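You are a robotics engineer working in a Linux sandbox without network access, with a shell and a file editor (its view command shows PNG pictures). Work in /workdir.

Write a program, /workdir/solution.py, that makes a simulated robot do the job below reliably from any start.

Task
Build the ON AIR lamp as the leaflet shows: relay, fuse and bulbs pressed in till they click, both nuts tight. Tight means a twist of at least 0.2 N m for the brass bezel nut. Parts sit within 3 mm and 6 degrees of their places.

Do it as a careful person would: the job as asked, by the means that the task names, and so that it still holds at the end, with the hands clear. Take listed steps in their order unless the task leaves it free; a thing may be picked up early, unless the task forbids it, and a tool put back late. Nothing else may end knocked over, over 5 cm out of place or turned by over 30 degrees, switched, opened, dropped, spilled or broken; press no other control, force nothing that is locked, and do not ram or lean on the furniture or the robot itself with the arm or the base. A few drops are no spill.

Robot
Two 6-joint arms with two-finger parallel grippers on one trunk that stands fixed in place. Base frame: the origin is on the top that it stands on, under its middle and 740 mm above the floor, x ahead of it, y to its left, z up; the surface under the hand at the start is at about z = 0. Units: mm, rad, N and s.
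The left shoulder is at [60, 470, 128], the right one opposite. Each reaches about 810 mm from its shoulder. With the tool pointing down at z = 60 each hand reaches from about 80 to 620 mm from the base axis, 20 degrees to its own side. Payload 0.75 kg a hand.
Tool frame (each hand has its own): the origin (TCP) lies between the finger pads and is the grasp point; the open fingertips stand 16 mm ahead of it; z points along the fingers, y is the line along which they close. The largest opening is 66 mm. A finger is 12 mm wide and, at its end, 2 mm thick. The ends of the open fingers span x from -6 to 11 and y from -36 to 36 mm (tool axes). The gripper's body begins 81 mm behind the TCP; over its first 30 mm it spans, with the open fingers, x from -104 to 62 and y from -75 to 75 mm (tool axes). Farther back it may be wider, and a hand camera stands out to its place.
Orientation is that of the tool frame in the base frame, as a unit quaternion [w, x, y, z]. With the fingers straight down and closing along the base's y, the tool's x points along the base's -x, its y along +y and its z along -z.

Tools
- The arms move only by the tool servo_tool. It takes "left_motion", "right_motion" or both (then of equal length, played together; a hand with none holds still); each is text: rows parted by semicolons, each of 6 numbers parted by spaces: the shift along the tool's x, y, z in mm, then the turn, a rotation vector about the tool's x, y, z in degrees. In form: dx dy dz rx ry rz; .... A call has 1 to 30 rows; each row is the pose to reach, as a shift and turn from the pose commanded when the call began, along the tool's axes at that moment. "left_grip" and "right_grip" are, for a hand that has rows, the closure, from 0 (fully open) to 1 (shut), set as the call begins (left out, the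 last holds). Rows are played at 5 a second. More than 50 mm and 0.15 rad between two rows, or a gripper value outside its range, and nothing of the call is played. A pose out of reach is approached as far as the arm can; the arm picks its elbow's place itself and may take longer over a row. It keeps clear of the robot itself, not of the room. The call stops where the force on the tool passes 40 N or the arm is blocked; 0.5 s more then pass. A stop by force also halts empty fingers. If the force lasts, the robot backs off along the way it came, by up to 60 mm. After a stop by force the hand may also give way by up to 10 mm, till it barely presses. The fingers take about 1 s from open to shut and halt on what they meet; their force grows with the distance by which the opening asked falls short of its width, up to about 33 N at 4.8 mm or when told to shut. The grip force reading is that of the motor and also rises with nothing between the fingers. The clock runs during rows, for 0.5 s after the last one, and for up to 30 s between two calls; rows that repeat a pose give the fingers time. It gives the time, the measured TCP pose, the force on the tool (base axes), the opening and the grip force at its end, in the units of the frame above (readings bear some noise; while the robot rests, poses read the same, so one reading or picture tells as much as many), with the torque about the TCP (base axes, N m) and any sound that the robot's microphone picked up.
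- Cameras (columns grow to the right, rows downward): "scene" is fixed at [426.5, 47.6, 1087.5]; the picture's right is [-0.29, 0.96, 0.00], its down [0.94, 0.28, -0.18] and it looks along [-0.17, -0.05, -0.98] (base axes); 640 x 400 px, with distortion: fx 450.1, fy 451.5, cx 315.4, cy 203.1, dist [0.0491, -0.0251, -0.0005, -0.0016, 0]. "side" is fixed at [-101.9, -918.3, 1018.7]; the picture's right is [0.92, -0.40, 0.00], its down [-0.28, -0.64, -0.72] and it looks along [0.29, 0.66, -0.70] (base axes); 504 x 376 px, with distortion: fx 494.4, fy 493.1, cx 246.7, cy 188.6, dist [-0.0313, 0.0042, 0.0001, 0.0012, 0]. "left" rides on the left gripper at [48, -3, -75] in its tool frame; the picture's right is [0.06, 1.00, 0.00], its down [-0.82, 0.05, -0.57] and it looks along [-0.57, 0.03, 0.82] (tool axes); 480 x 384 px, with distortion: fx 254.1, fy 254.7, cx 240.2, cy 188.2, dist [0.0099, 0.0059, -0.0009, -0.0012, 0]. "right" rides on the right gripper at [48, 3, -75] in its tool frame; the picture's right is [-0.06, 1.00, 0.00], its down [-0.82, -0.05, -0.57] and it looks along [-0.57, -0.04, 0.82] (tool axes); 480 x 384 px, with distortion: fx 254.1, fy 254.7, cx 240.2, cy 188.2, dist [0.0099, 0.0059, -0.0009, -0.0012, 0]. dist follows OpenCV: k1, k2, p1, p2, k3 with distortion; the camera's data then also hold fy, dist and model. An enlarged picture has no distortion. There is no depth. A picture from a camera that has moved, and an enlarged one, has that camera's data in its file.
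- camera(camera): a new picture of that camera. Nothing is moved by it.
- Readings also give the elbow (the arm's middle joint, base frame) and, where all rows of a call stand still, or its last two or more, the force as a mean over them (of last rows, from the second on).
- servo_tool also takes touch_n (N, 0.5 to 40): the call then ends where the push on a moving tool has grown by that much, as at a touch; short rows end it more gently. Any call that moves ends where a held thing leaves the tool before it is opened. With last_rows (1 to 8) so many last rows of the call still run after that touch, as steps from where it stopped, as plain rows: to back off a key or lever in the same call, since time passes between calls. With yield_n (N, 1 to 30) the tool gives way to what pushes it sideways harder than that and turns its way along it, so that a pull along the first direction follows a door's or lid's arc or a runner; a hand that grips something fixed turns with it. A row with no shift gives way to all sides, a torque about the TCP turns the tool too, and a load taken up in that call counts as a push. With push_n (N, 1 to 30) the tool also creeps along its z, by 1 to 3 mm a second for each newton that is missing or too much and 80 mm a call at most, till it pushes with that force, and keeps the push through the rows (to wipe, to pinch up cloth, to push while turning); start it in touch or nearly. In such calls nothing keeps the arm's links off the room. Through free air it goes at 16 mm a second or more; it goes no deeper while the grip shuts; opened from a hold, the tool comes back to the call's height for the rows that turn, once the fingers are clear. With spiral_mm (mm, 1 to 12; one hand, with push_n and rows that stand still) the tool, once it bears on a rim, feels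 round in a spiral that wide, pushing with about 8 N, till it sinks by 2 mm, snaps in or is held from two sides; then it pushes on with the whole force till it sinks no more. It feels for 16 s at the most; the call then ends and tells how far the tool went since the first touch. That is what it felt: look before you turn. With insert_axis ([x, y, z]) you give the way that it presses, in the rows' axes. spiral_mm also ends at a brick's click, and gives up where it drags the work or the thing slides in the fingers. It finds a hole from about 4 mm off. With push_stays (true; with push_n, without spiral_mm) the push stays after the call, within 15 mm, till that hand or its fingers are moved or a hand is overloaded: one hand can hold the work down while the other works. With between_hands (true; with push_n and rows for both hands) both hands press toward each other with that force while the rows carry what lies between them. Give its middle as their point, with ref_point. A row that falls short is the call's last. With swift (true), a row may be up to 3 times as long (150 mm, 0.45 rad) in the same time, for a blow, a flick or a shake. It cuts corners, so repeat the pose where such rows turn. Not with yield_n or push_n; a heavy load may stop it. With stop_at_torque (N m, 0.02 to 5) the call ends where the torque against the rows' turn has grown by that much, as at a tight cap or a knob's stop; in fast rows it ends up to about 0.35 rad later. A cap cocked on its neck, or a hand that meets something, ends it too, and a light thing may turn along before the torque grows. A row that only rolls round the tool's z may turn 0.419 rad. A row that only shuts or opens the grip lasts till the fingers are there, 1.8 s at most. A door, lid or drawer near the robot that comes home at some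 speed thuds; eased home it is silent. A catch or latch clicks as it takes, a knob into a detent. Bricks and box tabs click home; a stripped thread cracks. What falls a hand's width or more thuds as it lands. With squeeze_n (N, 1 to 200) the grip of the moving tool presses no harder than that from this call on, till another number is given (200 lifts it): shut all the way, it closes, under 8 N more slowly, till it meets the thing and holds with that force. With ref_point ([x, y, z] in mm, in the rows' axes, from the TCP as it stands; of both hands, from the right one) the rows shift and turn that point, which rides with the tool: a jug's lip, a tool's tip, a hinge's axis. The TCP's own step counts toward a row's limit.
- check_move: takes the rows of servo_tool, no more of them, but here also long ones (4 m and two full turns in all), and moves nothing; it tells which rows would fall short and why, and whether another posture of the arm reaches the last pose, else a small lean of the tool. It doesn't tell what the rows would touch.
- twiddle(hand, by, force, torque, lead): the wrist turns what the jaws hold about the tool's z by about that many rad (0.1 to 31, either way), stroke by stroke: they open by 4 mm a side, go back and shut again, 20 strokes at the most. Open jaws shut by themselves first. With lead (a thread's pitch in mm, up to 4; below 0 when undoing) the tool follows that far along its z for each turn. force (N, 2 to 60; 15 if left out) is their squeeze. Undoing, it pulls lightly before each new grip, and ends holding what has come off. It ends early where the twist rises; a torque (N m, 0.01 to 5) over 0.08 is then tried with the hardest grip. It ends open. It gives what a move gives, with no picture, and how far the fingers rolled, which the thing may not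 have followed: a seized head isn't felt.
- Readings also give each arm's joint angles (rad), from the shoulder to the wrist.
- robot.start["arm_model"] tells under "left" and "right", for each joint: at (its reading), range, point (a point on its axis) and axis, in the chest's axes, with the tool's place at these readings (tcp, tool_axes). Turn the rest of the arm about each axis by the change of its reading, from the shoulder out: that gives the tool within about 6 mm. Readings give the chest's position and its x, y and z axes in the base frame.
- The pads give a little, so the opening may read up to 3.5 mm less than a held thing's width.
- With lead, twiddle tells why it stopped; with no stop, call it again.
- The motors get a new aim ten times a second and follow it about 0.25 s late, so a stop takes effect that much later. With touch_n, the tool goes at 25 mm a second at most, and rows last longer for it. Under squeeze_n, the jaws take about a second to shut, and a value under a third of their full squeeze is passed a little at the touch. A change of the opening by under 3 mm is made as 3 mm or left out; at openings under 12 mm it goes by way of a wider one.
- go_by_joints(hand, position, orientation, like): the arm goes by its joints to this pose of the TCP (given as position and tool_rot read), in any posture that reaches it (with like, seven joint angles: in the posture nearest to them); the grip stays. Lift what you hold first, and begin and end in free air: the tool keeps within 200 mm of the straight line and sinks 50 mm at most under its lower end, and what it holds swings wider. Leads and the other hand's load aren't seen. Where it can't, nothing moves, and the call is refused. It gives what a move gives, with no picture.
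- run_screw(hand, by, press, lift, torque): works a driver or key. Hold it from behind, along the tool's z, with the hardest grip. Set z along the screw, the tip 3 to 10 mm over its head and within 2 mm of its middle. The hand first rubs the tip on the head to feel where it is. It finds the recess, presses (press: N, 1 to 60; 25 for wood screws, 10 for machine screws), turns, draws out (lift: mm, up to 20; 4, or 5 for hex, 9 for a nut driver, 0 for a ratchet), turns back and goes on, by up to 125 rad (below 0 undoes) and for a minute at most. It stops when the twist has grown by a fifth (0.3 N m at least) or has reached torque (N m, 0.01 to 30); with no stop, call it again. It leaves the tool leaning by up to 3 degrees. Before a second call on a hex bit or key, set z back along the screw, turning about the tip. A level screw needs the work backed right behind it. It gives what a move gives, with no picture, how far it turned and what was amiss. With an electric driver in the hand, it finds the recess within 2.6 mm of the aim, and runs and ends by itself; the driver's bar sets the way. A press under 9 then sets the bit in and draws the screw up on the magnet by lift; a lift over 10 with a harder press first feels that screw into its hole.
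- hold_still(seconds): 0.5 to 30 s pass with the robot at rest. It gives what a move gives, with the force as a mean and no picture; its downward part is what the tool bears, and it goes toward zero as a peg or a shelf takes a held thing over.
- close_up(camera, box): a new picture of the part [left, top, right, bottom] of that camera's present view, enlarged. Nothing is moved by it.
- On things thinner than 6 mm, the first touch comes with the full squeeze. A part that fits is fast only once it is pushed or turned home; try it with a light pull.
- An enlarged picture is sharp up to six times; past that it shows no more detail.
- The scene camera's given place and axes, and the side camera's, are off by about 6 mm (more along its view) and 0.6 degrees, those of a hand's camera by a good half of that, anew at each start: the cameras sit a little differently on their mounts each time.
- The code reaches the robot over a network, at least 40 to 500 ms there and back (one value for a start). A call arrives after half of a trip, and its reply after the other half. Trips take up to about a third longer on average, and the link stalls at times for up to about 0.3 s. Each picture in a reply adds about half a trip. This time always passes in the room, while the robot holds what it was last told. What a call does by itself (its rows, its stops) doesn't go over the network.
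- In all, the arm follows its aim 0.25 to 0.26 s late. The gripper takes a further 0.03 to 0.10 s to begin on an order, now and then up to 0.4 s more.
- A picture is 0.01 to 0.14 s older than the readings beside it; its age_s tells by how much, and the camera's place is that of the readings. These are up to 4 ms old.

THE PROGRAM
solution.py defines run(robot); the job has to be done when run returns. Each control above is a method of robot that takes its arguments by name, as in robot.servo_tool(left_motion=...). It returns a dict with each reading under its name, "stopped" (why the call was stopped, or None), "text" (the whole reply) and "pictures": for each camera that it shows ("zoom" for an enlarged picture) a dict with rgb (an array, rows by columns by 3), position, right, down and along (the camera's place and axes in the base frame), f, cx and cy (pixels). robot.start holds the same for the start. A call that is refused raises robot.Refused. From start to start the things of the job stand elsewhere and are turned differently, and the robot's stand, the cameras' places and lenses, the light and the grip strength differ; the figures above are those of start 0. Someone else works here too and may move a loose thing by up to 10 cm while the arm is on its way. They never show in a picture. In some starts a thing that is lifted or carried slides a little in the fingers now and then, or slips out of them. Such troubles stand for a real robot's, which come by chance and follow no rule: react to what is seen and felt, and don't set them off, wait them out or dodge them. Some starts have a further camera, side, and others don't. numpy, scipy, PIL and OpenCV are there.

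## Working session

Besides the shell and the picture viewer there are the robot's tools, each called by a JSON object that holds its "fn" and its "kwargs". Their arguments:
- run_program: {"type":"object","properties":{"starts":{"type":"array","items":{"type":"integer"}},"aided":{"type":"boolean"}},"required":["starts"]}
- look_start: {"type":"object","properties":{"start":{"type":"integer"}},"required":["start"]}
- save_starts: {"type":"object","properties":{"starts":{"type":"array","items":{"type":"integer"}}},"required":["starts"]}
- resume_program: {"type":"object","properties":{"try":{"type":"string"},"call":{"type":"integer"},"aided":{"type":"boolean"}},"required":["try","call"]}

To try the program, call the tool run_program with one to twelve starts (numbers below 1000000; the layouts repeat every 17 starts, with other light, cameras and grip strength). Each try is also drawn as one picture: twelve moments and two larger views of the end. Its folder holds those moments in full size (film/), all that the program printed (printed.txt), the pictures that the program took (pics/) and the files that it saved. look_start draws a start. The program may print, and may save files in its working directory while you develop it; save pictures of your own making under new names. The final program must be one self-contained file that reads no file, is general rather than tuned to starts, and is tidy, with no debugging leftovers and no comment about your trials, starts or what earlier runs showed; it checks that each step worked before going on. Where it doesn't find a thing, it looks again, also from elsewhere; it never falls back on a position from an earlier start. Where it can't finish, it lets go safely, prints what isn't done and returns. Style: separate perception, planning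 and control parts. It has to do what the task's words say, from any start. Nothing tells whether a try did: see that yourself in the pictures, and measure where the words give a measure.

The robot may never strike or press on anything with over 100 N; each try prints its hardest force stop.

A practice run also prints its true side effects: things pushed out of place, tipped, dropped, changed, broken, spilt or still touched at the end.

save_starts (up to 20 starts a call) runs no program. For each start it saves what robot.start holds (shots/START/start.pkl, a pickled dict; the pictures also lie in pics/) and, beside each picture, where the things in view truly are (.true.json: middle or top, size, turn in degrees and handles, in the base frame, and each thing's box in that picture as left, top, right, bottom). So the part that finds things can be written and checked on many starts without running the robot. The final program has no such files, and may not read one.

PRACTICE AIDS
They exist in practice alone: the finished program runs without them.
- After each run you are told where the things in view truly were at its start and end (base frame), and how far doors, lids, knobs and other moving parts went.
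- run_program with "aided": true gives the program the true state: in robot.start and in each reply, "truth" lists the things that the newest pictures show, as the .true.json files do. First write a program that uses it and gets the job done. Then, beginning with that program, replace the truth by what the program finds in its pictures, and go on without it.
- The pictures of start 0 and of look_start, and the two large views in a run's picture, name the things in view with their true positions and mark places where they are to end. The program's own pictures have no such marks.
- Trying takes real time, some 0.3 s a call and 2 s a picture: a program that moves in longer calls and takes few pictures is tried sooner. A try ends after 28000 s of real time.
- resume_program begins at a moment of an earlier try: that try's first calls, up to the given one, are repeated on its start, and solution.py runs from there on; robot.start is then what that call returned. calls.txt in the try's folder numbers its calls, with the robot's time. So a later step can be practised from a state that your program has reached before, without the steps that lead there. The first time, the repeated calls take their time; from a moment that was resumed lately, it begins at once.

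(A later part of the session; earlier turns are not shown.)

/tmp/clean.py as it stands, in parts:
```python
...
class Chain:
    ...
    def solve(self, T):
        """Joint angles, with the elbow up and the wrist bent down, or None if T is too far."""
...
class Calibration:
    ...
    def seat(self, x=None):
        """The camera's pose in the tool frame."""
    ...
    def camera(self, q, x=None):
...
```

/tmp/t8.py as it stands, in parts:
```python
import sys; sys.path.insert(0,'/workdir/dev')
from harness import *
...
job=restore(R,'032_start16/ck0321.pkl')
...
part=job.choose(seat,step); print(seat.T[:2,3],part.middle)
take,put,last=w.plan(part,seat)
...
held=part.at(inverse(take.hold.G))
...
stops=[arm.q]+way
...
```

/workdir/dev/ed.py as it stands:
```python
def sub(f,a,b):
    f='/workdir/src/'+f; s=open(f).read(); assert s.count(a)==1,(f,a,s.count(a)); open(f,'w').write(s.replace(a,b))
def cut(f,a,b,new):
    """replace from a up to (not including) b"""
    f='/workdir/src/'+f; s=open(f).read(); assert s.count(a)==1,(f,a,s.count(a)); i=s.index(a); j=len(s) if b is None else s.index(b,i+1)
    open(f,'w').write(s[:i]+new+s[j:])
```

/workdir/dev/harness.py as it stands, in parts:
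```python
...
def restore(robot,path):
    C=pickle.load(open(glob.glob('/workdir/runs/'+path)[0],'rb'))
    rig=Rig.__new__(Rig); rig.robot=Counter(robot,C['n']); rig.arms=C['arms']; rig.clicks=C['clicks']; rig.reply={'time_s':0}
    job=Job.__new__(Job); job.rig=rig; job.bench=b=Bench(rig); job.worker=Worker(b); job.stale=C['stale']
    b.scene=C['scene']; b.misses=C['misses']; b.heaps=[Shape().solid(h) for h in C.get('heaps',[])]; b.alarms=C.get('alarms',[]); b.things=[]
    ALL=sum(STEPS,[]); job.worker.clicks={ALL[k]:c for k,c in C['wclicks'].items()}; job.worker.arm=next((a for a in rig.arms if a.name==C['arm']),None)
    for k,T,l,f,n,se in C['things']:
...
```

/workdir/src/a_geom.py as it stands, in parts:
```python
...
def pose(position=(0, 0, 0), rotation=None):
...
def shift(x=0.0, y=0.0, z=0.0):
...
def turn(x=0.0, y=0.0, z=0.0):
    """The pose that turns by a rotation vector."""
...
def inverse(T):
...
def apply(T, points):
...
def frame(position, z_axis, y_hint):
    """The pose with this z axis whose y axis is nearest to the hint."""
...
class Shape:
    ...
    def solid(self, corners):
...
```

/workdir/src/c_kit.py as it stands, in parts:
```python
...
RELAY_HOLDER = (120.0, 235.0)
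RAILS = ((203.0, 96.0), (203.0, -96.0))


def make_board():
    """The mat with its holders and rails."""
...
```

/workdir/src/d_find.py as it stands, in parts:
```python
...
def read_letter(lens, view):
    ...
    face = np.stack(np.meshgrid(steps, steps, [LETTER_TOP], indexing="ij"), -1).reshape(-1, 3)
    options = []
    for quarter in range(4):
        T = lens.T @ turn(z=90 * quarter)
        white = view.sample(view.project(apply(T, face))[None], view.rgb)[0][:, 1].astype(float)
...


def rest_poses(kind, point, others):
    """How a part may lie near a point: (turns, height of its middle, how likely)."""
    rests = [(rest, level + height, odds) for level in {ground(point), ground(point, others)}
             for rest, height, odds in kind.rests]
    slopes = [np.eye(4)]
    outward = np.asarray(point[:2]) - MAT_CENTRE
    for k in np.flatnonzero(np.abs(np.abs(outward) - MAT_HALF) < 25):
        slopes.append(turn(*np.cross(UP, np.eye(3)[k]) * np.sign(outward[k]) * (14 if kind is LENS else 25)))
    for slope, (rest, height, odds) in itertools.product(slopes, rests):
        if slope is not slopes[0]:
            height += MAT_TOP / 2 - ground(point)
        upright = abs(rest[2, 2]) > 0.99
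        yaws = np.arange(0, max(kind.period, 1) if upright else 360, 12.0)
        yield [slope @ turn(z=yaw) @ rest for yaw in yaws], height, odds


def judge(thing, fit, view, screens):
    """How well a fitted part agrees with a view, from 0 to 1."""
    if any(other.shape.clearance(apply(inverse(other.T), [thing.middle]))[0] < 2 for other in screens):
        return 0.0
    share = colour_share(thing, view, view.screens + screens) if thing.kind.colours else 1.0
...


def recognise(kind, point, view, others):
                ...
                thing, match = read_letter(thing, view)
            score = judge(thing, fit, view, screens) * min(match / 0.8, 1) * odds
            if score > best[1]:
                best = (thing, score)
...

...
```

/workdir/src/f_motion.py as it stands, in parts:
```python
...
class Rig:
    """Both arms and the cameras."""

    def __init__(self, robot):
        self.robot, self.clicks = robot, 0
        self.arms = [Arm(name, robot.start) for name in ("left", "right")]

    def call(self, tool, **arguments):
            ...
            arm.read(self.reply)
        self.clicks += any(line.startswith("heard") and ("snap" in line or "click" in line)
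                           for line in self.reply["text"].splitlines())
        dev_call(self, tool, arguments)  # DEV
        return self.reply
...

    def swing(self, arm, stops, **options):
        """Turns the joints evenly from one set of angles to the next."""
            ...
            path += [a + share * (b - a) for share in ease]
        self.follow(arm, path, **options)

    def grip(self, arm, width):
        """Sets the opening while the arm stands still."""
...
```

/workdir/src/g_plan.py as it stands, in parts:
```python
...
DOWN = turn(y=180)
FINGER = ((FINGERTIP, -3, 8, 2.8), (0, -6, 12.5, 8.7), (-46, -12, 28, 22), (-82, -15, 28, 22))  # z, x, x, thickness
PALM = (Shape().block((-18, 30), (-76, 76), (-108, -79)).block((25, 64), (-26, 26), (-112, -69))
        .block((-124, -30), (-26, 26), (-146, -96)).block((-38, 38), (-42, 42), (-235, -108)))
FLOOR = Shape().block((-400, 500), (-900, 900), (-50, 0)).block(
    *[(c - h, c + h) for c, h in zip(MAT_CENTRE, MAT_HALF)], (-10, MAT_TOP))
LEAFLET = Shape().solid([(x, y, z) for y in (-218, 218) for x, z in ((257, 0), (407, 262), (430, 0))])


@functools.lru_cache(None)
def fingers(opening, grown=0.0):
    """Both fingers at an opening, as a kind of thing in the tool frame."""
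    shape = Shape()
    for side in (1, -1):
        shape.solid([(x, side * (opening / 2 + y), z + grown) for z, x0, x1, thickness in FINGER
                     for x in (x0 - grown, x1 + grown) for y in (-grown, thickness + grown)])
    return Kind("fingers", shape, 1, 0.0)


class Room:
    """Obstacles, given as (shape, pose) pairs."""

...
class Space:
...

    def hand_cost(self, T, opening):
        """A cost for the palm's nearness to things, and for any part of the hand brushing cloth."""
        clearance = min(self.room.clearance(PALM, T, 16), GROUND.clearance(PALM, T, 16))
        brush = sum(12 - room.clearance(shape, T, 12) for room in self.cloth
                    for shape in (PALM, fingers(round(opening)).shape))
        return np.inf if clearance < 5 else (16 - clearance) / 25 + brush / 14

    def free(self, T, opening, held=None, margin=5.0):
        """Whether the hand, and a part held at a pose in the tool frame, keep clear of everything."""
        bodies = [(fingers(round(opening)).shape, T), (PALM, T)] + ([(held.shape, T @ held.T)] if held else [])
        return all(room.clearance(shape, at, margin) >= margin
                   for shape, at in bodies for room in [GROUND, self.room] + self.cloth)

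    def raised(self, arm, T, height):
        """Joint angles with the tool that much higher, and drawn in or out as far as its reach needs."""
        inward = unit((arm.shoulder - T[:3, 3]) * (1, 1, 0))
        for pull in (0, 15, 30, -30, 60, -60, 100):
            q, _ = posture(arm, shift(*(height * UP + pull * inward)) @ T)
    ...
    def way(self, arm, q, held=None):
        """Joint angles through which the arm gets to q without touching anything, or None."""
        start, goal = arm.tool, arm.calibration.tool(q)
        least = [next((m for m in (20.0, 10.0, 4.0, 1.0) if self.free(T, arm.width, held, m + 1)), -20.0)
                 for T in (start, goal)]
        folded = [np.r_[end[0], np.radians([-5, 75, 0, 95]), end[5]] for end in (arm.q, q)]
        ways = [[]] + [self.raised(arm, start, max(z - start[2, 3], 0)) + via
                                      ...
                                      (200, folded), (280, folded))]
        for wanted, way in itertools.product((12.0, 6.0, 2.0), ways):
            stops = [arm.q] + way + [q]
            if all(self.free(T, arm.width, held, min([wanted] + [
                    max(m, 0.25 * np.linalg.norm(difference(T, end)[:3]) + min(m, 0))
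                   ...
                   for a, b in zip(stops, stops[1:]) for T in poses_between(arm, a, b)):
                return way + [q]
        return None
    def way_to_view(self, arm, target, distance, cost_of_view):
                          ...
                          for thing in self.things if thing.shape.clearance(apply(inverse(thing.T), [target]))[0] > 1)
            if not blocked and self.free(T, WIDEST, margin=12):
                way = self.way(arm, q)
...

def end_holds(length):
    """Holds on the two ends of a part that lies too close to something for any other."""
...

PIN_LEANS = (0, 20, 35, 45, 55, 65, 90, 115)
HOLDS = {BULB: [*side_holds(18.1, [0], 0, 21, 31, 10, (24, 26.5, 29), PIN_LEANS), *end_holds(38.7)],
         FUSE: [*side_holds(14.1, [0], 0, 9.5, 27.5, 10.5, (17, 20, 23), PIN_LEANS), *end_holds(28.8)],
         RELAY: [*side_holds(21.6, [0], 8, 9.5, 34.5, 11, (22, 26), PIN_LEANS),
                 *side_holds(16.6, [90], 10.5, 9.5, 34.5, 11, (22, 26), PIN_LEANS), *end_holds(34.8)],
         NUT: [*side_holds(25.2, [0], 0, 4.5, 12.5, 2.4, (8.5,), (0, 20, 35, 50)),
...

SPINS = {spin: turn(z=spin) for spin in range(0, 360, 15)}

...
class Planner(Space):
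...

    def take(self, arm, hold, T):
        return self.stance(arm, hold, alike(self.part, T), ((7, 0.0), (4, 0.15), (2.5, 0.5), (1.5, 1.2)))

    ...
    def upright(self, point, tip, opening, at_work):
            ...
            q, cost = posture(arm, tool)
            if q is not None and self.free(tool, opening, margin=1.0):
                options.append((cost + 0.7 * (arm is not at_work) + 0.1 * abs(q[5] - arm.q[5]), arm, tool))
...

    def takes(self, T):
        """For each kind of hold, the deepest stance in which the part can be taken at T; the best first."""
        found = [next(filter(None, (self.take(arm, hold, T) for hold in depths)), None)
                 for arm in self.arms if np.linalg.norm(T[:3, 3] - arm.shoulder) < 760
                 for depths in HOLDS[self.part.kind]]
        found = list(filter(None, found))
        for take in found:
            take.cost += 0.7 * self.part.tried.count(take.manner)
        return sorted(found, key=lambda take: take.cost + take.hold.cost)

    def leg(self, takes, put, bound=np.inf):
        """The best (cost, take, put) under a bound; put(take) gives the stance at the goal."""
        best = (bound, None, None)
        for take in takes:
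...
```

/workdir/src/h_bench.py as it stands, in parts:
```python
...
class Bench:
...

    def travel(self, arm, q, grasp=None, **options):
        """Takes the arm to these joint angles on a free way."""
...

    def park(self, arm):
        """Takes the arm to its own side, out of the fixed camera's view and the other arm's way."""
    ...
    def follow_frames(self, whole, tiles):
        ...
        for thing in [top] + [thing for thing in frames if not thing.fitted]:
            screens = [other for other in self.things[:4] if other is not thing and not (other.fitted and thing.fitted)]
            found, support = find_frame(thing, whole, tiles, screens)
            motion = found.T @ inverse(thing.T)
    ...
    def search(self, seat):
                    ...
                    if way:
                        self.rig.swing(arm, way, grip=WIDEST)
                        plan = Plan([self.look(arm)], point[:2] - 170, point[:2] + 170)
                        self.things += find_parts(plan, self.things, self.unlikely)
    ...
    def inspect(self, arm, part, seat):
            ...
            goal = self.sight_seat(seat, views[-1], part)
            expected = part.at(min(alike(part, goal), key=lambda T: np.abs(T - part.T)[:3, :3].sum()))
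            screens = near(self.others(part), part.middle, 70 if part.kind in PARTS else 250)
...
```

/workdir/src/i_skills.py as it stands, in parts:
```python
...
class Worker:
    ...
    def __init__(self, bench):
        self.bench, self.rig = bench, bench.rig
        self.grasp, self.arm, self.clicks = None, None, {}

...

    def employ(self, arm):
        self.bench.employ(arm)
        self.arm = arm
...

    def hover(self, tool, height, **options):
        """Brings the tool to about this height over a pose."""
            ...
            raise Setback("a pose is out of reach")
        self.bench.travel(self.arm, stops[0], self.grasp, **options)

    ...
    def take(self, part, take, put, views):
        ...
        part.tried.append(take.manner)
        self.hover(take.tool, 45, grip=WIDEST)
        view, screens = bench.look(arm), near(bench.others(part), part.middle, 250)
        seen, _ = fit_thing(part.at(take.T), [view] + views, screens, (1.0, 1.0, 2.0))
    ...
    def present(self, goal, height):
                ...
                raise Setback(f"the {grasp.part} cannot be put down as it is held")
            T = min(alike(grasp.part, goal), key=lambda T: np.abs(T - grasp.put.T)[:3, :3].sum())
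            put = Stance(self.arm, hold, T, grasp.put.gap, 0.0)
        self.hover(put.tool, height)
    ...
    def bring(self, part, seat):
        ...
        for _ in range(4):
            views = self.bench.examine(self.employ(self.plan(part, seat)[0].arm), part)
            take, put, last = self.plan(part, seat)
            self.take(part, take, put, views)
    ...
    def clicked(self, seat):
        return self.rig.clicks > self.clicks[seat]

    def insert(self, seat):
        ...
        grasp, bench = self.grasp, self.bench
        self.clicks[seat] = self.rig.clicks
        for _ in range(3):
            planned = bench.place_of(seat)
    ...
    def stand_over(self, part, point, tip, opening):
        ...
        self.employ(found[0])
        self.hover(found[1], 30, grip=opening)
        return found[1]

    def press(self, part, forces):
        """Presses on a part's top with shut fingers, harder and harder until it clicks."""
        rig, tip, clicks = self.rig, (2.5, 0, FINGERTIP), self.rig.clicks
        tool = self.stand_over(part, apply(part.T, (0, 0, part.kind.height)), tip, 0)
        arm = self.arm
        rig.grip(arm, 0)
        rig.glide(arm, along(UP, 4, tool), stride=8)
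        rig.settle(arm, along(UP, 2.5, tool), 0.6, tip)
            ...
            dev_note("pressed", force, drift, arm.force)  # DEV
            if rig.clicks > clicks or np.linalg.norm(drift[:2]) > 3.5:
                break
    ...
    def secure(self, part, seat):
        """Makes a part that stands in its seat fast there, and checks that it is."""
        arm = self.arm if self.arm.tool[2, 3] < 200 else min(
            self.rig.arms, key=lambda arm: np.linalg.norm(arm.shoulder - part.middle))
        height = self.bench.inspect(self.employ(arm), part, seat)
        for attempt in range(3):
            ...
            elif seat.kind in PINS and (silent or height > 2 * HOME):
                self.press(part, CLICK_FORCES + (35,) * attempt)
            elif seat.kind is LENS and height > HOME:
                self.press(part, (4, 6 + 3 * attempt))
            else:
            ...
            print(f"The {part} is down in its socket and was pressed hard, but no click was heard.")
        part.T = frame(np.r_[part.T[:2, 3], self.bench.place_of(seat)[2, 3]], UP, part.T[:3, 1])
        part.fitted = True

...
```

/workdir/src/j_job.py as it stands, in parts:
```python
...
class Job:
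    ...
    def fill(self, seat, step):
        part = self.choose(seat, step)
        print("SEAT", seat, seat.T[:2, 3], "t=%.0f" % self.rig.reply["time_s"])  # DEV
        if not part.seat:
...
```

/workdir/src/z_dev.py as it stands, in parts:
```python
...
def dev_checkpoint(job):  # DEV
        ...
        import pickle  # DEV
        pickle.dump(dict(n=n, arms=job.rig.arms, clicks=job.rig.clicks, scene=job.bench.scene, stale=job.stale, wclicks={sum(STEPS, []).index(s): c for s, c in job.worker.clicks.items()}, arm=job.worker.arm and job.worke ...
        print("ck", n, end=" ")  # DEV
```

```bash
cd /workdir; cp -r src /tmp/src_032; cat > /tmp/e1.py <<'E'
import sys; sys.path.insert(0,'/workdir/dev')
from ed import *
# floor to the kit
sub('g_plan.py','''FLOOR = Shape().block((-400, 500), (-900, 900), (-50, 0)).block(
    *[(c - h, c + h) for c, h in zip(MAT_CENTRE, MAT_HALF)], (-10, MAT_TOP))
''','')
sub('c_kit.py','''RAILS = ((203.0, 96.0), (203.0, -96.0))
''','''RAILS = ((203.0, 96.0), (203.0, -96.0))
FLOOR = Shape().block((-400, 500), (-900, 900), (-50, 0)).block(
    *[(c - h, c + h) for c, h in zip(MAT_CENTRE, MAT_HALF)], (-10, MAT_TOP))
''')
sub('g_plan.py','''FINGER = ((FINGERTIP, -3, 8, 2.8), (0, -6, 12.5, 8.7), (-46, -12, 28, 22), (-82, -15, 28, 22))  # z, x, x, thickness
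''','''# Sections of a finger: z, from x to x, thickness.
FINGER = ((FINGERTIP, -3, 8, 2.8), (0, -6, 12.5, 8.7), (-16, -8, 18, 13.3), (-46, -12, 28, 22), (-82, -15, 28, 22))
''')
sub('g_plan.py','''class Room:
''','''@functools.lru_cache(None)
def mitten(opening, end=FINGERTIP):
    """The fingers, as far as this z, together with the room between them."""
    corners = np.vstack(fingers(opening).shape.corners)
    return Shape().solid(corners[corners[:, 2] <= end])


class Room:
''')
cut('g_plan.py','    def hand_cost(self','    def raised(','''    def hand_cost(self, T, opening):
        """A cost for the nearness of the palm and the fingers' roots to things, and for brushing cloth."""
        roots = self.room.clearance(mitten(round(opening), -16), T, 7)
        palm = min(self.room.clearance(PALM, T, 16), GROUND.clearance(PALM, T, 16))
        brush = sum(12 - room.clearance(shape, T, 12) for room in self.cloth
                    for shape in (PALM, fingers(round(opening)).shape))
        return np.inf if palm < 5 or roots < 1.5 else (16 - palm) / 25 + (7 - roots) / 8 + brush / 14

    def clearance(self, T, jaws, enough, held=None):
        """How far the palm, these jaws and a part held in the tool frame keep off everything, if under enough."""
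        bodies = [(jaws, T), (PALM, T)] + ([(held.shape, T @ held.T)] if held else [])
        return min(room.clearance(shape, at, enough) for shape, at in bodies for room in [GROUND, self.room] + self.cloth)

    def free(self, T, jaws, margin, held=None):
        return self.clearance(T, jaws, max(margin, 0.0), held) >= margin

''')
cut('g_plan.py','        start, goal = arm.tool, arm.calibration.tool(q)','        folded =','''        start, goal, jaws = arm.tool, arm.calibration.tool(q), mitten(round(arm.width))
        least = [self.clearance(T, jaws, 14, held) - 1.5 for T in (start, goal)]
''')
cut('g_plan.py','            if all(self.free(T, arm.width, held, min(','                return way + [q]','''            if all(self.free(T, jaws, margin(T, wanted), held)
                   for a, b in zip(stops, stops[1:]) for T in poses_between(arm, a, b)):
''')
sub('g_plan.py','''        for wanted, way in itertools.product((12.0, 6.0, 2.0), ways):
''','''
        def margin(T, wanted):
            return min(wanted, *(max(m, 0.25 * np.linalg.norm((T - end)[:3, 3]) + min(m, 0))
                                 for m, end in zip(least, (start, goal))))
        for wanted, way in itertools.product((12.0, 6.0, 2.0), ways):
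''')
sub('g_plan.py','self.free(T, WIDEST, margin=12)','self.free(T, mitten(WIDEST), 12)')
sub('g_plan.py','self.free(tool, opening, margin=1.0)','self.free(tool, fingers(opening).shape, 1.0)')
cut('g_plan.py','''        options = []
        for T in poses:
            tool = T @ hold.G''','    def take(self, arm, hold, T)','''        options, closed = [], fingers(round(hold.width)).shape
        for T in poses:
            tool = T @ hold.G
            tilt, slope = np.degrees([np.arccos(np.clip(-tool[2, 2], -1, 1)), np.arcsin(min(abs(tool[2, 1]), 1))])
            if tilt < 68 and slope < 33 and GROUND.clearance(closed, tool, 2) > 0.7:
                options.append((posture(arm, tool)[1] + 0.5 * (tilt / 62) ** 4 + (slope / 18) ** 2, T, tool))
        best, bound = None, np.inf
        for cost, T, tool in sorted(options, key=lambda option: option[0]):
            if not cost < bound or self.room.clearance(closed, tool, 1) < 0.3:
                continue
            for gap, toll in [(gap, toll) for gap, toll in gaps if cost + toll < bound]:
                shape = fingers(round(min(hold.width + 2 * gap, WIDEST))).shape
                clearance = min(self.room.clearance(shape, shift(*lift * way_out(tool)) @ tool, 3) for lift in (0, 8))
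                if clearance > min(0.3 * gap, 1.5) and GROUND.clearance(shape, tool, 2) > 0.5:
                    total = cost + toll + 0.1 * (3 - clearance) + self.hand_cost(tool, hold.width + 2 * gap)
                    if total < bound and posture(arm, shift(z=26) @ tool)[0] is not None:
                        best, bound = Stance(arm, hold, T, gap, total), total
                    if total < np.inf:
                        break
        return best

''')
cut('g_plan.py','    def takes(self, T):','    def leg(','''    def takes(self, T):
        """For each kind of hold, the best stance in which the part can be taken at T; the best first."""
        found, arms = [], [arm for arm in self.arms if np.linalg.norm(T[:3, 3] - arm.shoulder) < 760]
        for arm, depths in itertools.product(arms, HOLDS[self.part.kind]):
            stances = filter(None, (self.take(arm, hold, T) for hold in depths))
            best = next(stances, None)
            if best:
                others = itertools.islice(stances, 2 if best.gap < 7 else 0)
                found.append(min([best, *others], key=lambda take: take.cost + take.hold.cost))
                found[-1].cost += 0.7 * self.part.tried.count(found[-1].manner)
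        return sorted(found, key=lambda take: take.cost + take.hold.cost)

''')
sub('g_plan.py','((7, 0.0), (4, 0.15), (2.5, 0.5), (1.5, 1.2))','((7, 0.0), (4, 0.15), (2.5, 0.7), (1.5, 2.0))')
cut('g_plan.py','def end_holds(length):','PIN_LEANS =','''def rescue_holds(length, *plugs):
    """Holds on the two ends, or across the plug, of a part that lies too close to something for any other."""
    for spin, side in itertools.product((0, 90), (90, -90)):
        yield [Hold(shift(z=length / 2) @ turn(z=spin) @ turn(x=side) @ shift(-PAD_MIDDLE, 0, -depth), length, 180, 2.5)
               for depth in (9, 10.5, 12, 13.5)]
    for (spin, width), flip in itertools.product(zip((90, 0), plugs), (0, 180)):
        G = shift(z=-0.5) @ turn(z=spin) @ turn(y=270) @ turn(z=flip)
        yield [Hold(G @ shift(-PAD_MIDDLE, 0, -depth), width, 180, 3.0) for depth in (10.5, 12, 13.5)]


''')
sub('g_plan.py','*end_holds(38.7)','*rescue_holds(38.7, 9.2)')
sub('g_plan.py','*end_holds(28.8)','*rescue_holds(28.8, 8.5)')
sub('g_plan.py','*end_holds(34.8)','*rescue_holds(34.8, 9.4, 13.8)')
# motion
sub('f_motion.py','''        self.robot, self.clicks = robot, 0
''','''        self.robot, self.subject, self.clicked = robot, None, set()
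''')
cut('f_motion.py','        self.clicks += any(','        dev_call(self, tool','''        if any(line.startswith("heard") and ("snap" in line or "click" in line)
               for line in self.reply["text"].splitlines()):
            self.clicked.add(self.subject)
''')
sub('f_motion.py','''    """Both arms and the cameras."""''','''    """Both arms, the cameras and the microphone; a click is put down to the subject of the work in hand."""''')
sub('f_motion.py','def swing(self, arm, stops, **options):','def swing(self, arm, stops):')
sub('f_motion.py','''        self.follow(arm, path, **options)

    def grip''','''        self.follow(arm, path)

    def grip''')
# bench
cut('h_bench.py','    def travel(self','    def park(','''    def travel(self, arm, q, grasp=None):
        """Takes the arm to these joint angles on a free way."""
        way = self.space(grasp and grasp.part).way(arm, q, grasp and grasp.held)
        if way is None:
            raise Setback("there is no free way for the arm")
        self.rig.swing(arm, way)

    def open_hand(self, arm):
        """Opens the fingers as far as there is room, to clear the camera's view."""
        space = self.space()
        for width in np.arange(WIDEST, arm.width + 3, -8):
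            if space.free(arm.tool, mitten(width), 3):
                return self.rig.grip(arm, width)

''')
sub('h_bench.py','''                        self.rig.swing(arm, way, grip=WIDEST)
''','''                        self.rig.swing(arm, way)
                        self.open_hand(arm)
''')
sub('h_bench.py','''        self.rig.swing(arm, way, grip=WIDEST)
''','''        self.rig.swing(arm, way)
        self.open_hand(arm)
''')
# skills
sub('i_skills.py','''        self.grasp, self.arm, self.clicks = None, None, {}''','''        self.grasp, self.arm = None, None''')
sub('i_skills.py','def hover(self, tool, height, **options):','def hover(self, tool, height):')
sub('i_skills.py','self.bench.travel(self.arm, stops[0], self.grasp, **options)','self.bench.travel(self.arm, stops[0], self.grasp)')
sub('i_skills.py','''        self.hover(take.tool, 45, grip=WIDEST)
''','''        self.hover(take.tool, 45)
        bench.open_hand(arm)
''')
sub('i_skills.py','''        self.hover(found[1], 30, grip=opening)
''','''        self.hover(found[1], 30)
        self.rig.grip(self.arm, opening)
''')
sub('i_skills.py','''            views = self.bench.examine(self.employ(self.plan(part, seat)[0].arm), part)
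''','''            rough = self.planner(part).plan(self.bench.place_of(seat))
            views = self.bench.examine(self.employ(rough[0].arm if rough else self.nearest_arm(part)), part)
''')
sub('i_skills.py','''    def employ(self, arm):
''','''    def nearest_arm(self, part):
        return min(self.rig.arms, key=lambda arm: np.linalg.norm(arm.shoulder - part.middle))

    def employ(self, arm):
''')
sub('i_skills.py','''        arm = self.arm if self.arm.tool[2, 3] < 200 else min(
            self.rig.arms, key=lambda arm: np.linalg.norm(arm.shoulder - part.middle))
''','''        arm = self.arm if self.arm.tool[2, 3] < 200 else self.nearest_arm(part)
''')
sub('i_skills.py','''        return self.rig.clicks > self.clicks[seat]
''','''        return seat.kind in PINS and seat in self.rig.clicked
''')
sub('i_skills.py','''        self.clicks[seat] = self.rig.clicks
''','''        self.rig.clicked.discard(seat)
''')
sub('i_skills.py','''    def press(self, part, forces):''','''    def press(self, part, seat, forces):''')
sub('i_skills.py','''        rig, tip, clicks = self.rig, (2.5, 0, FINGERTIP), self.rig.clicks
''','''        rig, tip = self.rig, (2.5, 0, FINGERTIP)
''')
sub('i_skills.py','''        arm = self.arm
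        rig.grip(arm, 0)
        rig.glide(arm, along(UP, 4, tool), stride=8)''','''        arm = self.arm
        rig.glide(arm, along(UP, 4, tool), stride=8)''')
sub('i_skills.py','if rig.clicks > clicks or np','if self.clicked(seat) or np')
sub('i_skills.py','self.press(part, CLICK_FORCES + (35,) * attempt)','self.press(part, seat, CLICK_FORCES + (35,) * attempt)')
sub('i_skills.py','self.press(part, (4, 6 + 3 * attempt))','self.press(part, seat, (4, 6 + 3 * attempt))')
sub('i_skills.py','''        part.T = frame(np.r_[part.T[:2, 3], self.bench.place_of(seat)[2, 3]], UP, part.T[:3, 1])
''','''        place = self.bench.place_of(seat)
        part.T = frame(np.r_[part.T[:2, 3], place[2, 3]], UP, nearest_alike(part, part.T, place)[:3, 1])
''')
sub('i_skills.py','''            T = min(alike(grasp.part, goal), key=lambda T: np.abs(T - grasp.put.T)[:3, :3].sum())
            put = Stance(self.arm, hold, T, grasp.put.gap, 0.0)''','''            put = Stance(self.arm, hold, nearest_alike(grasp.part, goal, grasp.put.T), grasp.put.gap, 0.0)''')
sub('h_bench.py','''part.at(min(alike(part, goal), key=lambda T: np.abs(T - part.T)[:3, :3].sum()))''','''part.at(nearest_alike(part, goal, part.T))''')
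sub('g_plan.py','''SPINS = {spin''','''def nearest_alike(part, T, other):
    """Of the poses in which a part looks as it does at T, the one that is turned most like another pose."""
    return min(alike(part, T), key=lambda option: np.abs(option - other)[:3, :3].sum())


SPINS = {spin''')
sub('j_job.py','''        part = self.choose(seat, step)
''','''        part, self.rig.subject = self.choose(seat, step), seat
''')
sub('z_dev.py','clicks=job.rig.clicks, ','clicked=[sum(STEPS, []).index(s) for s in job.rig.clicked if s], ')
sub('z_dev.py','wclicks={sum(STEPS, []).index(s): c for s, c in job.worker.clicks.items()}, ','')
# rough poses
cut('d_find.py','def rest_poses(','def judge(','''def rest_poses(kind, point, others):
    """How a part may lie near a point: (turns, height of its middle, how likely)."""
    outward = np.asarray(point[:2]) - MAT_CENTRE
    rim = np.abs(np.abs(outward) - MAT_HALF)
    levels = {ground(point), ground(point, others), *((0.0, MAT_TOP) if rim.min() < 10 else ())}
    grounds = [(np.eye(4), level) for level in levels]
    for k in np.flatnonzero(rim < 25):
        slope = np.cross(UP, np.eye(3)[k]) * np.sign(outward[k]) * (14 if kind is LENS else 25)
        grounds.append((turn(*slope), MAT_TOP / 2))
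    for (slope, level), (rest, height, odds) in itertools.product(grounds, kind.rests):
        yaws = np.arange(0, max(kind.period, 1) if abs(rest[2, 2]) > 0.99 else 360, 12.0)
        yield [slope @ turn(z=yaw) @ rest for yaw in yaws], level + height, odds


def sunk(thing):
    """How deep a thing reaches into the table or the mat."""
    return max(-FLOOR.clearance(apply(thing.T, thing.shape.cloud)).min(), 0.0)


''')
sub('d_find.py','''* min(match / 0.8, 1) * odds
''','''* min(match / 0.8, 1) * odds - 0.015 * sunk(thing)
''')
E
python /tmp/e1.py && python - <<'E'
s=open('/workdir/dev/harness.py').read()
s=s.replace("rig.clicks=C['clicks']; ","rig.subject=None; rig.clicked={sum(STEPS,[])[k] for k in C.get('clicked',C.get('wclicks',[]))}; ").replace("job.worker.clicks={ALL[k]:c for k,c in C['wclicks'].items()}; ","")
open('/workdir/dev/harness.py','w').write(s)
E
python dev/build.py dev; cat dev/core.py | head -20; python /tmp/why.py; python /tmp/t8.py | head -5
```

```text
import sys,glob,pickle,os,time; sys.path.insert(0,'/workdir/dev')
for _f in sorted(glob.glob('/workdir/src/*.py')): exec(compile(open(_f).read(),_f,'exec'))
np.set_printoptions(precision=2,suppress=True,linewidth=170)
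def draw(entries,scale=1,gamma=False):
    out={}
    for e in entries:
        v=e[0]; rgb=(np.sqrt(v.rgb/255.)*255).astype(np.uint8) if gamma else v.rgb
        im=out.setdefault(id(v),cv2.resize(rgb,None,fx=scale,fy=scale,interpolation=cv2.INTER_CUBIC))
        t=Trace(*e,spacing=6/scale)
        for u,w in (t.pixels+0.5)*scale-0.5:
            cv2.circle(im,(int(round(u*16)),int(round(w*16))),10,(255,0,255),-1,cv2.LINE_AA,4)
    return [np.ascontiguousarray(i[:,:,::-1]) for i in out.values()]
from mont import mont
032_start0/ck0394.pkl bulb [ 213.  -231.5   16.2  117.1    3.5 -131.8] [ 186.8 -233.4   19.3] [-0.99 -0.07  0.12]
takes 6 0.4 [(('right', 38.7, 7), np.float64(0.3), 2.5, 7), (('right', 38.7, 7), np.float64(0.3), 2.5, 7), (('right', 38.7, 7), np.float64(0.5), 2.5, 4), (('right', 38.7, 7), np.float64(0.5), 2.5, 4), (('right', 9.2, 7), np.float64(0.2), 3.0, 7)]
   ('right', 20) {'ground': 175, 'fingers': 31, 'best': np.float64(-4.9), 'reach': 4}
   ('right', 35) {'ground': 180, 'fingers': 29, 'best': np.float64(-4.9), 'reach': 6}
   ('right', 45) {'ground': 181, 'fingers': 31, 'best': np.float64(-4.9), 'reach': 8}
   ('right', 55) {'ground': 182, 'fingers': 33, 'best': np.float64(-4.8), 'reach': 10}
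   ('right', 65) {'ground': 173, 'fingers': 50, 'best': np.float64(-0.6), 'reach': 7}
   ('right', 90) {'ground': 160, 'fingers': 68, 'best': np.float64(-0.1), 'reach': 9, 'palm': 2, 'ok': 1}
   ('right', 115) {'ground': 193, 'fingers': 42, 'best': np.float64(-4.1), 'reach': 5}
   ('right', 180) {'ground': 146, 'fingers': 6, 'best': np.float64(-0.3), 'ok': 18, 'palm': 3, 'reach': 1}
plan (<core.Stance object at 0x7f33043189b0>, <core.Stance object at 0x7f3304bd3590>, False) 1.6
032_start8/ck0141.pkl fuse [ 189.4 -224.1   15.7   23.5   84.   -25.8] [ 205.5 -234.1   17. ] [ 0.85 -0.53  0.06]
takes 6 0.3 [(('right', 28.8, 7), np.float64(0.0), 2.5, 7), (('right', 28.8, 7), np.float64(0.0), 2.5, 7), (('right', 28.8, 7), np.float64(0.2), 2.5, 7), (('right', 28.8, 7), np.float64(0.2), 2.5, 7), (('right', 8.5, 7), np.float64(0.2), 3.0, 4)]
   ('right', 35) {'ground': 125, 'fingers': 4, 'best': np.float64(-1.2), 'reach': 6}
   ('right', 45) {'ground': 123, 'fingers': 12, 'best': np.float64(-1.3)}
   ('right', 55) {'ground': 121, 'fingers': 16, 'best': np.float64(-1.1), 'reach': 3}
   ('right', 65) {'ground': 133, 'fingers': 27, 'best': np.float64(-0.9)}
   ('right', 90) {'ground': 189, 'fingers': 49, 'best': np.float64(-1.2), 'reach': 2}
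   ('right', 115) {'ground': 218, 'fingers': 22, 'best': np.float64(-1.1)}
   ('right', 180) {'ground': 150, 'ok': 23, 'fingers': 1, 'best': np.float64(-0.2)}
plan (<core.Stance object at 0x7f3304349470>, <core.Stance object at 0x7f33043498d0>, False) 0.7
032_start5/ck0927.pkl nut [ 248.7 -270.2   -0.3   -0.7   -0.9    0.2] [ 248.6 -270.1    8.2] [-0.01  0.01  1.  ]
takes 0 0.0 []
plan None 0.0
[  0. 120.] [ 64.74 385.25  19.1 ]
   plan bulb: left lean 55B w18.1 gap 7 G[23.7  0.  25.7] cost 0.1+1.0+0.8 
take [  61.41  378.62   26.79 -134.2   -82.91  -39.99] [ 49.65  12.85 122.45 -35.87  65.38 -47.19]
put [ -7.2  121.93  52.16  16.34 124.15  -8.51] [ 0.79 -0.21 -0.57] [ 83.92  21.8  114.8  -78.38  53.31 124.28]
[[ 50.  -0. 112. -32.  85. -60.]
```

```bash
cd /workdir; python - <<'E'
import sys; sys.path.insert(0,'/workdir/dev')
from ed import *
sub('h_bench.py','''            screens = [other for other in self.things[:4] if other is not thing and not (other.fitted and thing.fitted)]
''','''            screens = [other for other in self.others(thing) if other.kind is LENS and other.fitted
                       or other.kind not in PARTS and not (other.fitted and thing.fitted)]
''')
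E
cat > dev/synth.py <<'E'
"""Random layouts: how often does the planner find legs and ways?"""
import sys; sys.path.insert(0,'/workdir/dev')
from harness import *
core.dev_plan=lambda *a:None
class R: start=None; Refused=Exception
def layout(seed):
    rng=np.random.default_rng(seed)
    job=restore(R,('032_start8/ck0069.pkl','032_start0/ck0068.pkl','032_start5/ck00*.pkl')[seed%3]); b=job.bench
    b.things=b.things[:4]
    for kind,letter in [(LENS,l) for l in 'ONAIR']+[(RELAY,None),(FUSE,None)]+[(NUT,None)]*2+[(BULB,None)]*5:
        while True:
            p=np.array([rng.uniform(-115,280),rng.choice([-1,1])*rng.uniform(185,450),0.])
            if rng.random()<0.3: p[:2]=np.array((HOLDERS+[RELAY_HOLDER])[rng.integers(7)])+rng.uniform(-45,45,2)
            rests=[r for r in kind.rests if not(kind is NUT and r[2]<0.95)]
            rest,h,_=rests[0] if rng.random()<0.8 or kind is BULB else rests[rng.integers(len(rests))]
            if kind is FUSE and h==19: continue
            p[2]=ground(p)+h+0.05
            t=Thing(kind,shift(*p)@turn(z=rng.uniform(0,360))@rest@shift(z=-kind.middle),letter)
            sp=b.space()
            if sunk(t)>0.2 or sp.room.clearance(t.shape,t.T,2)<0.3 or any(r.clearance(t.shape,t.T,5)<5 for r in sp.cloth): continue
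            if min(np.linalg.norm((p-a.shoulder)[:2]) for a in job.rig.arms)<140: continue
            b.things.append(t); break
    return job
def views(b,arm,part):
    vs=[]
    for _ in range(2):
        way=b.space().way_to_view(arm,part.middle,165 if part.kind in PARTS else 230,view_cost(arm,vs,0,45))
        if way is None: return False
        arm.q=way[-1]; arm.width=66
        class V: T=arm.calibration.camera(arm.q)
        vs.append(V)
    return True
def go_to(b,arm,tool,h,part=None,held=None):
    sp=b.space(); st=sp.raised(arm,tool,h) or sp.raised(arm,tool,max(h-20,26))
    if not st: return 'reach'
    s2=b.space(part)
    if s2.way(arm,st[0],held) is None: return 'noway'
    c=s2.clearance(arm.calibration.tool(st[0]),mitten(round(arm.width)),5,held)
    arm.q=st[0]
    return 'tight hover %.1f'%c if c<2 else None
def leave(b,arm,tool):
    q=b.space().raised(arm,along(way_out(tool),18,tool),27); arm.q=q[0] if q else arm.joints(along(way_out(tool),18,tool))
def do(job,part,take,put,h):
    b=job.bench; arm=take.arm; bad=[]
    for a in job.rig.arms:
        if a is not arm:
            q=a.chain.solve(shift(260,560*a.side,220)@DOWN)
            if np.abs(q-a.q).max()>0.05 and b.space().way(a,q) is None: bad.append('park')
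            a.q=q
    if not views(b,arm,part): bad.append('noview')
    bad.append(go_to(b,arm,take.tool,45)); leave(b,arm,take.tool); arm.width=take.hold.width
    bad.append(go_to(b,arm,put.tool,h,part,part.at(inverse(take.hold.G))))
    part.T=put.T; leave(b,arm,put.tool); arm.width=put.opening
    return [x for x in bad if x]
def trial(seed):
    job=layout(seed); b=job.bench; w=job.worker; job.stale=False; job.open_seats=[list(s) for s in STEPS]; legs=0; t0=time.time(); worst=0
    for step in job.open_seats:
        for seat in list(step):
            part=job.choose(seat,step); goal=b.place_of(seat); where=f'{seed} {seat} at {part.middle.round()} ax {part.T[:3,2].round(1)}'
            for k in range(5):
                t=time.time(); leg=w.planner(part).plan(goal); worst=max(worst,time.time()-t)
                if leg is None:
                    pts=(part.middle,goal[:3,3]); loose=[t for t in b.others(part)[1:] if not(t.fitted or t.seat)]
                    for thing in dict.fromkeys(t for r in (25,50,100) for at in pts for t in near(loose,at,r)):
                        l2=w.planner(part,thing).plan(goal) and w.planner(thing).aside(pts)
                        if l2: print(where,'aside',thing,do(job,thing,*l2,35)); break
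                    else: print(where,'NO PLAN',k); break
                    continue
                take,put,last=leg; legs+=1
                bad=do(job,part,take,put,seat.entry+17 if last else 35)
                if bad or take.gap<4 or take.hold.lean==180: print(where,bad,'gap',take.gap,'lean',take.hold.lean,take.hold.width,'last' if last else '')
                if last: break
            else: print(where,'ENDLESS')
            part.T=goal; part.seat=seat; part.fitted=True; step.remove(seat)
    print(f'-- {seed}: legs {legs} time {time.time()-t0:.0f} worst {worst:.0f}',flush=True)
if __name__=='__main__':
    for seed in range(int(sys.argv[1]),int(sys.argv[2])): trial(seed)
E
export OMP_NUM_THREADS=1 OPENBLAS_NUM_THREADS=1; (timeout 500 python dev/synth.py 0 12 > /tmp/s1.txt 2>&1 &  timeout 500 python dev/synth.py 12 24 > /tmp/s2.txt 2>&1; wait); cat /tmp/s1.txt /tmp/s2.txt | sed 's/  */ /g; s/\[ /[/g' | cut -c1-150
```

```text
-- 0: legs 19 time 17 worst 2
1 fuse at [117. -378. 17.] ax [-0.7 0.7 0. ] [] gap 2.5 lean 65 14.1 last
-- 1: legs 16 time 15 worst 2
2 bulb at [128. -260. 19.] ax [-0.5 -0.9 0. ] ['noway'] gap 2.5 lean 65 18.1 last
2 nut at [-98. 260. 5.] ax [0. 0. -1.] NO PLAN 0
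-- 2: legs 16 time 17 worst 2
3 fuse at [149. 255. 17.] ax [-0.7 0.7 0. ] NO PLAN 0
3 bulb at [-41. -188. 19.] ax [0.1 1. 0. ] [] gap 2.5 lean 65 18.1 last
3 bulb at [224. -356. 19.] ax [-0.2 -1. 0. ] [] gap 2.5 lean 55 18.1 last
-- 3: legs 17 time 22 worst 3
4 bulb at [-4. 386. 19.] ax [0.2 -1. 0. ] [] gap 7 lean 180 38.7 
-- 4: legs 20 time 20 worst 2
5 bulb at [-108. 250. 9.] ax [-0.4 -0.9 0. ] ['noway'] gap 7 lean 45 18.1 last
-- 5: legs 19 time 21 worst 2
6 bulb at [104. 206. 19.] ax [-0.6 0.8 0. ] aside grid []
6 bulb at [104. 206. 19.] ax [-0.6 0.8 0. ] [] gap 4 lean 180 38.7 
-- 6: legs 19 time 22 worst 2
7 fuse at [152. 277. 17.] ax [0.9 0.5 0. ] [] gap 2.5 lean 65 14.1 last
7 bulb at [212. 373. 19.] ax [-0.1 -1. 0. ] [] gap 7 lean 180 38.7 
-- 7: legs 18 time 20 worst 3
8 bulb at [179. -233. 19.] ax [-1. -0.1 0. ] [] gap 7 lean 180 38.7 
8 bulb at [-69. -225. 19.] ax [0.2 1. 0. ] ['noway'] gap 7 lean 55 18.1 last
8 bulb at [86. -418. 9.] ax [-1. 0. 0.] [] gap 2.5 lean 65 18.1 last
-- 8: legs 20 time 37 worst 12
9 bulb at [78. -244. 19.] ax [0.1 -1. 0. ] [] gap 2.5 lean 55 18.1 last
9 bulb at [157. 230. 19.] ax [-0. -1. 0.] [] gap 2.5 lean 65 18.1 last
9 bulb at [152. -319. 19.] ax [0.5 -0.9 0. ] [] gap 7 lean 180 38.7 
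-- 9: legs 18 time 15 worst 2
10 relay at [114. 194. 23.] ax [-0. 0. -1.] NO PLAN 0
10 bulb at [-107. 221. 9.] ax [-0.8 0.7 0. ] ['noway'] gap 7 lean 45 18.1 last
10 bulb at [157. -335. 19.] ax [0.3 1. 0. ] [] gap 2.5 lean 90 18.1 
-- 10: legs 17 time 30 worst 10
11 bulb at [-13. -210. 19.] ax [1. 0.2 0. ] ['tight hover -2.4'] gap 4 lean 45 18.1 last
11 bulb at [-96. -397. 9.] ax [0.1 -1. 0. ] ['noview'] gap 4 lean 115 18.1 
11 bulb at [-54. -417. 9.] ax [-0.9 -0.4 0. ] [] gap 2.5 lean 115 18.1 
-- 11: legs 21 time 20 worst 2
12 bulb at [51. -196. 19.] ax [1. 0.2 0. ] ['noway'] gap 4 lean 65 18.1 last
12 bulb at [156. -304. 19.] ax [0.7 0.7 0. ] [] gap 7 lean 180 9.2 
-- 12: legs 18 time 18 worst 3
13 bulb at [10. -352. 19.] ax [-0.6 0.8 0. ] [] gap 2.5 lean 55 18.1 last
-- 13: legs 18 time 16 worst 1
-- 14: legs 19 time 21 worst 2
15 nut at [132. -189. 15.] ax [-0. -0. -1.] NO PLAN 0
-- 15: legs 17 time 22 worst 3
16 nut at [133. -271. 15.] ax [-0. 0. -1.] NO PLAN 0
-- 16: legs 17 time 18 worst 2
-- 17: legs 21 time 37 worst 5
18 relay at [89. 263. 19.] ax [-0.6 -0.8 0. ] [] gap 7 lean 180 34.8 
-- 18: legs 20 time 20 worst 3
19 relay at [132. -264. 19.] ax [0.5 0.9 0. ] [] gap 1.5 lean 45 21.6 last
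19 nut at [188. -444. 5.] ax [-0. -0. -1.] NO PLAN 0
-- 19: legs 15 time 15 worst 2
20 relay at [-9. -280. 23.] ax [0. -0. -1.] NO PLAN 0
20 fuse at [-93. 272. 7.] ax [0.3 1. 0. ] [] gap 7 lean 180 28.8 
20 bulb at [-103. -332. 9.] ax [-1. 0.2 0. ] ['noway'] gap 7 lean 45 18.1 last
20 bulb at [82. -305. 19.] ax [-0.6 -0.8 0. ] ['noway'] gap 2.5 lean 65 18.1 last
-- 20: legs 17 time 21 worst 2
21 relay at [-107. -235. 9.] ax [-0.7 0.7 0. ] ['noway'] gap 7 lean 55 21.6 last
21 fuse at [-5. -298. 17.] ax [-0.8 -0.6 0. ] [] gap 2.5 lean 65 14.1 last
-- 21: legs 17 time 16 worst 2
22 relay at [158. -389. 21.] ax [-0.9 0.5 0. ] [] gap 2.5 lean 55 16.6 last
22 nut at [-66. 352. 15.] ax [0. 0. -1.] NO PLAN 0
-- 22: legs 15 time 12 worst 2
23 bulb at [-44. -297. 19.] ax [0.2 1. 0. ] ['noview', 'noway'] gap 7 lean 90 18.1 
-- 23: legs 18 time 22 worst 3
```

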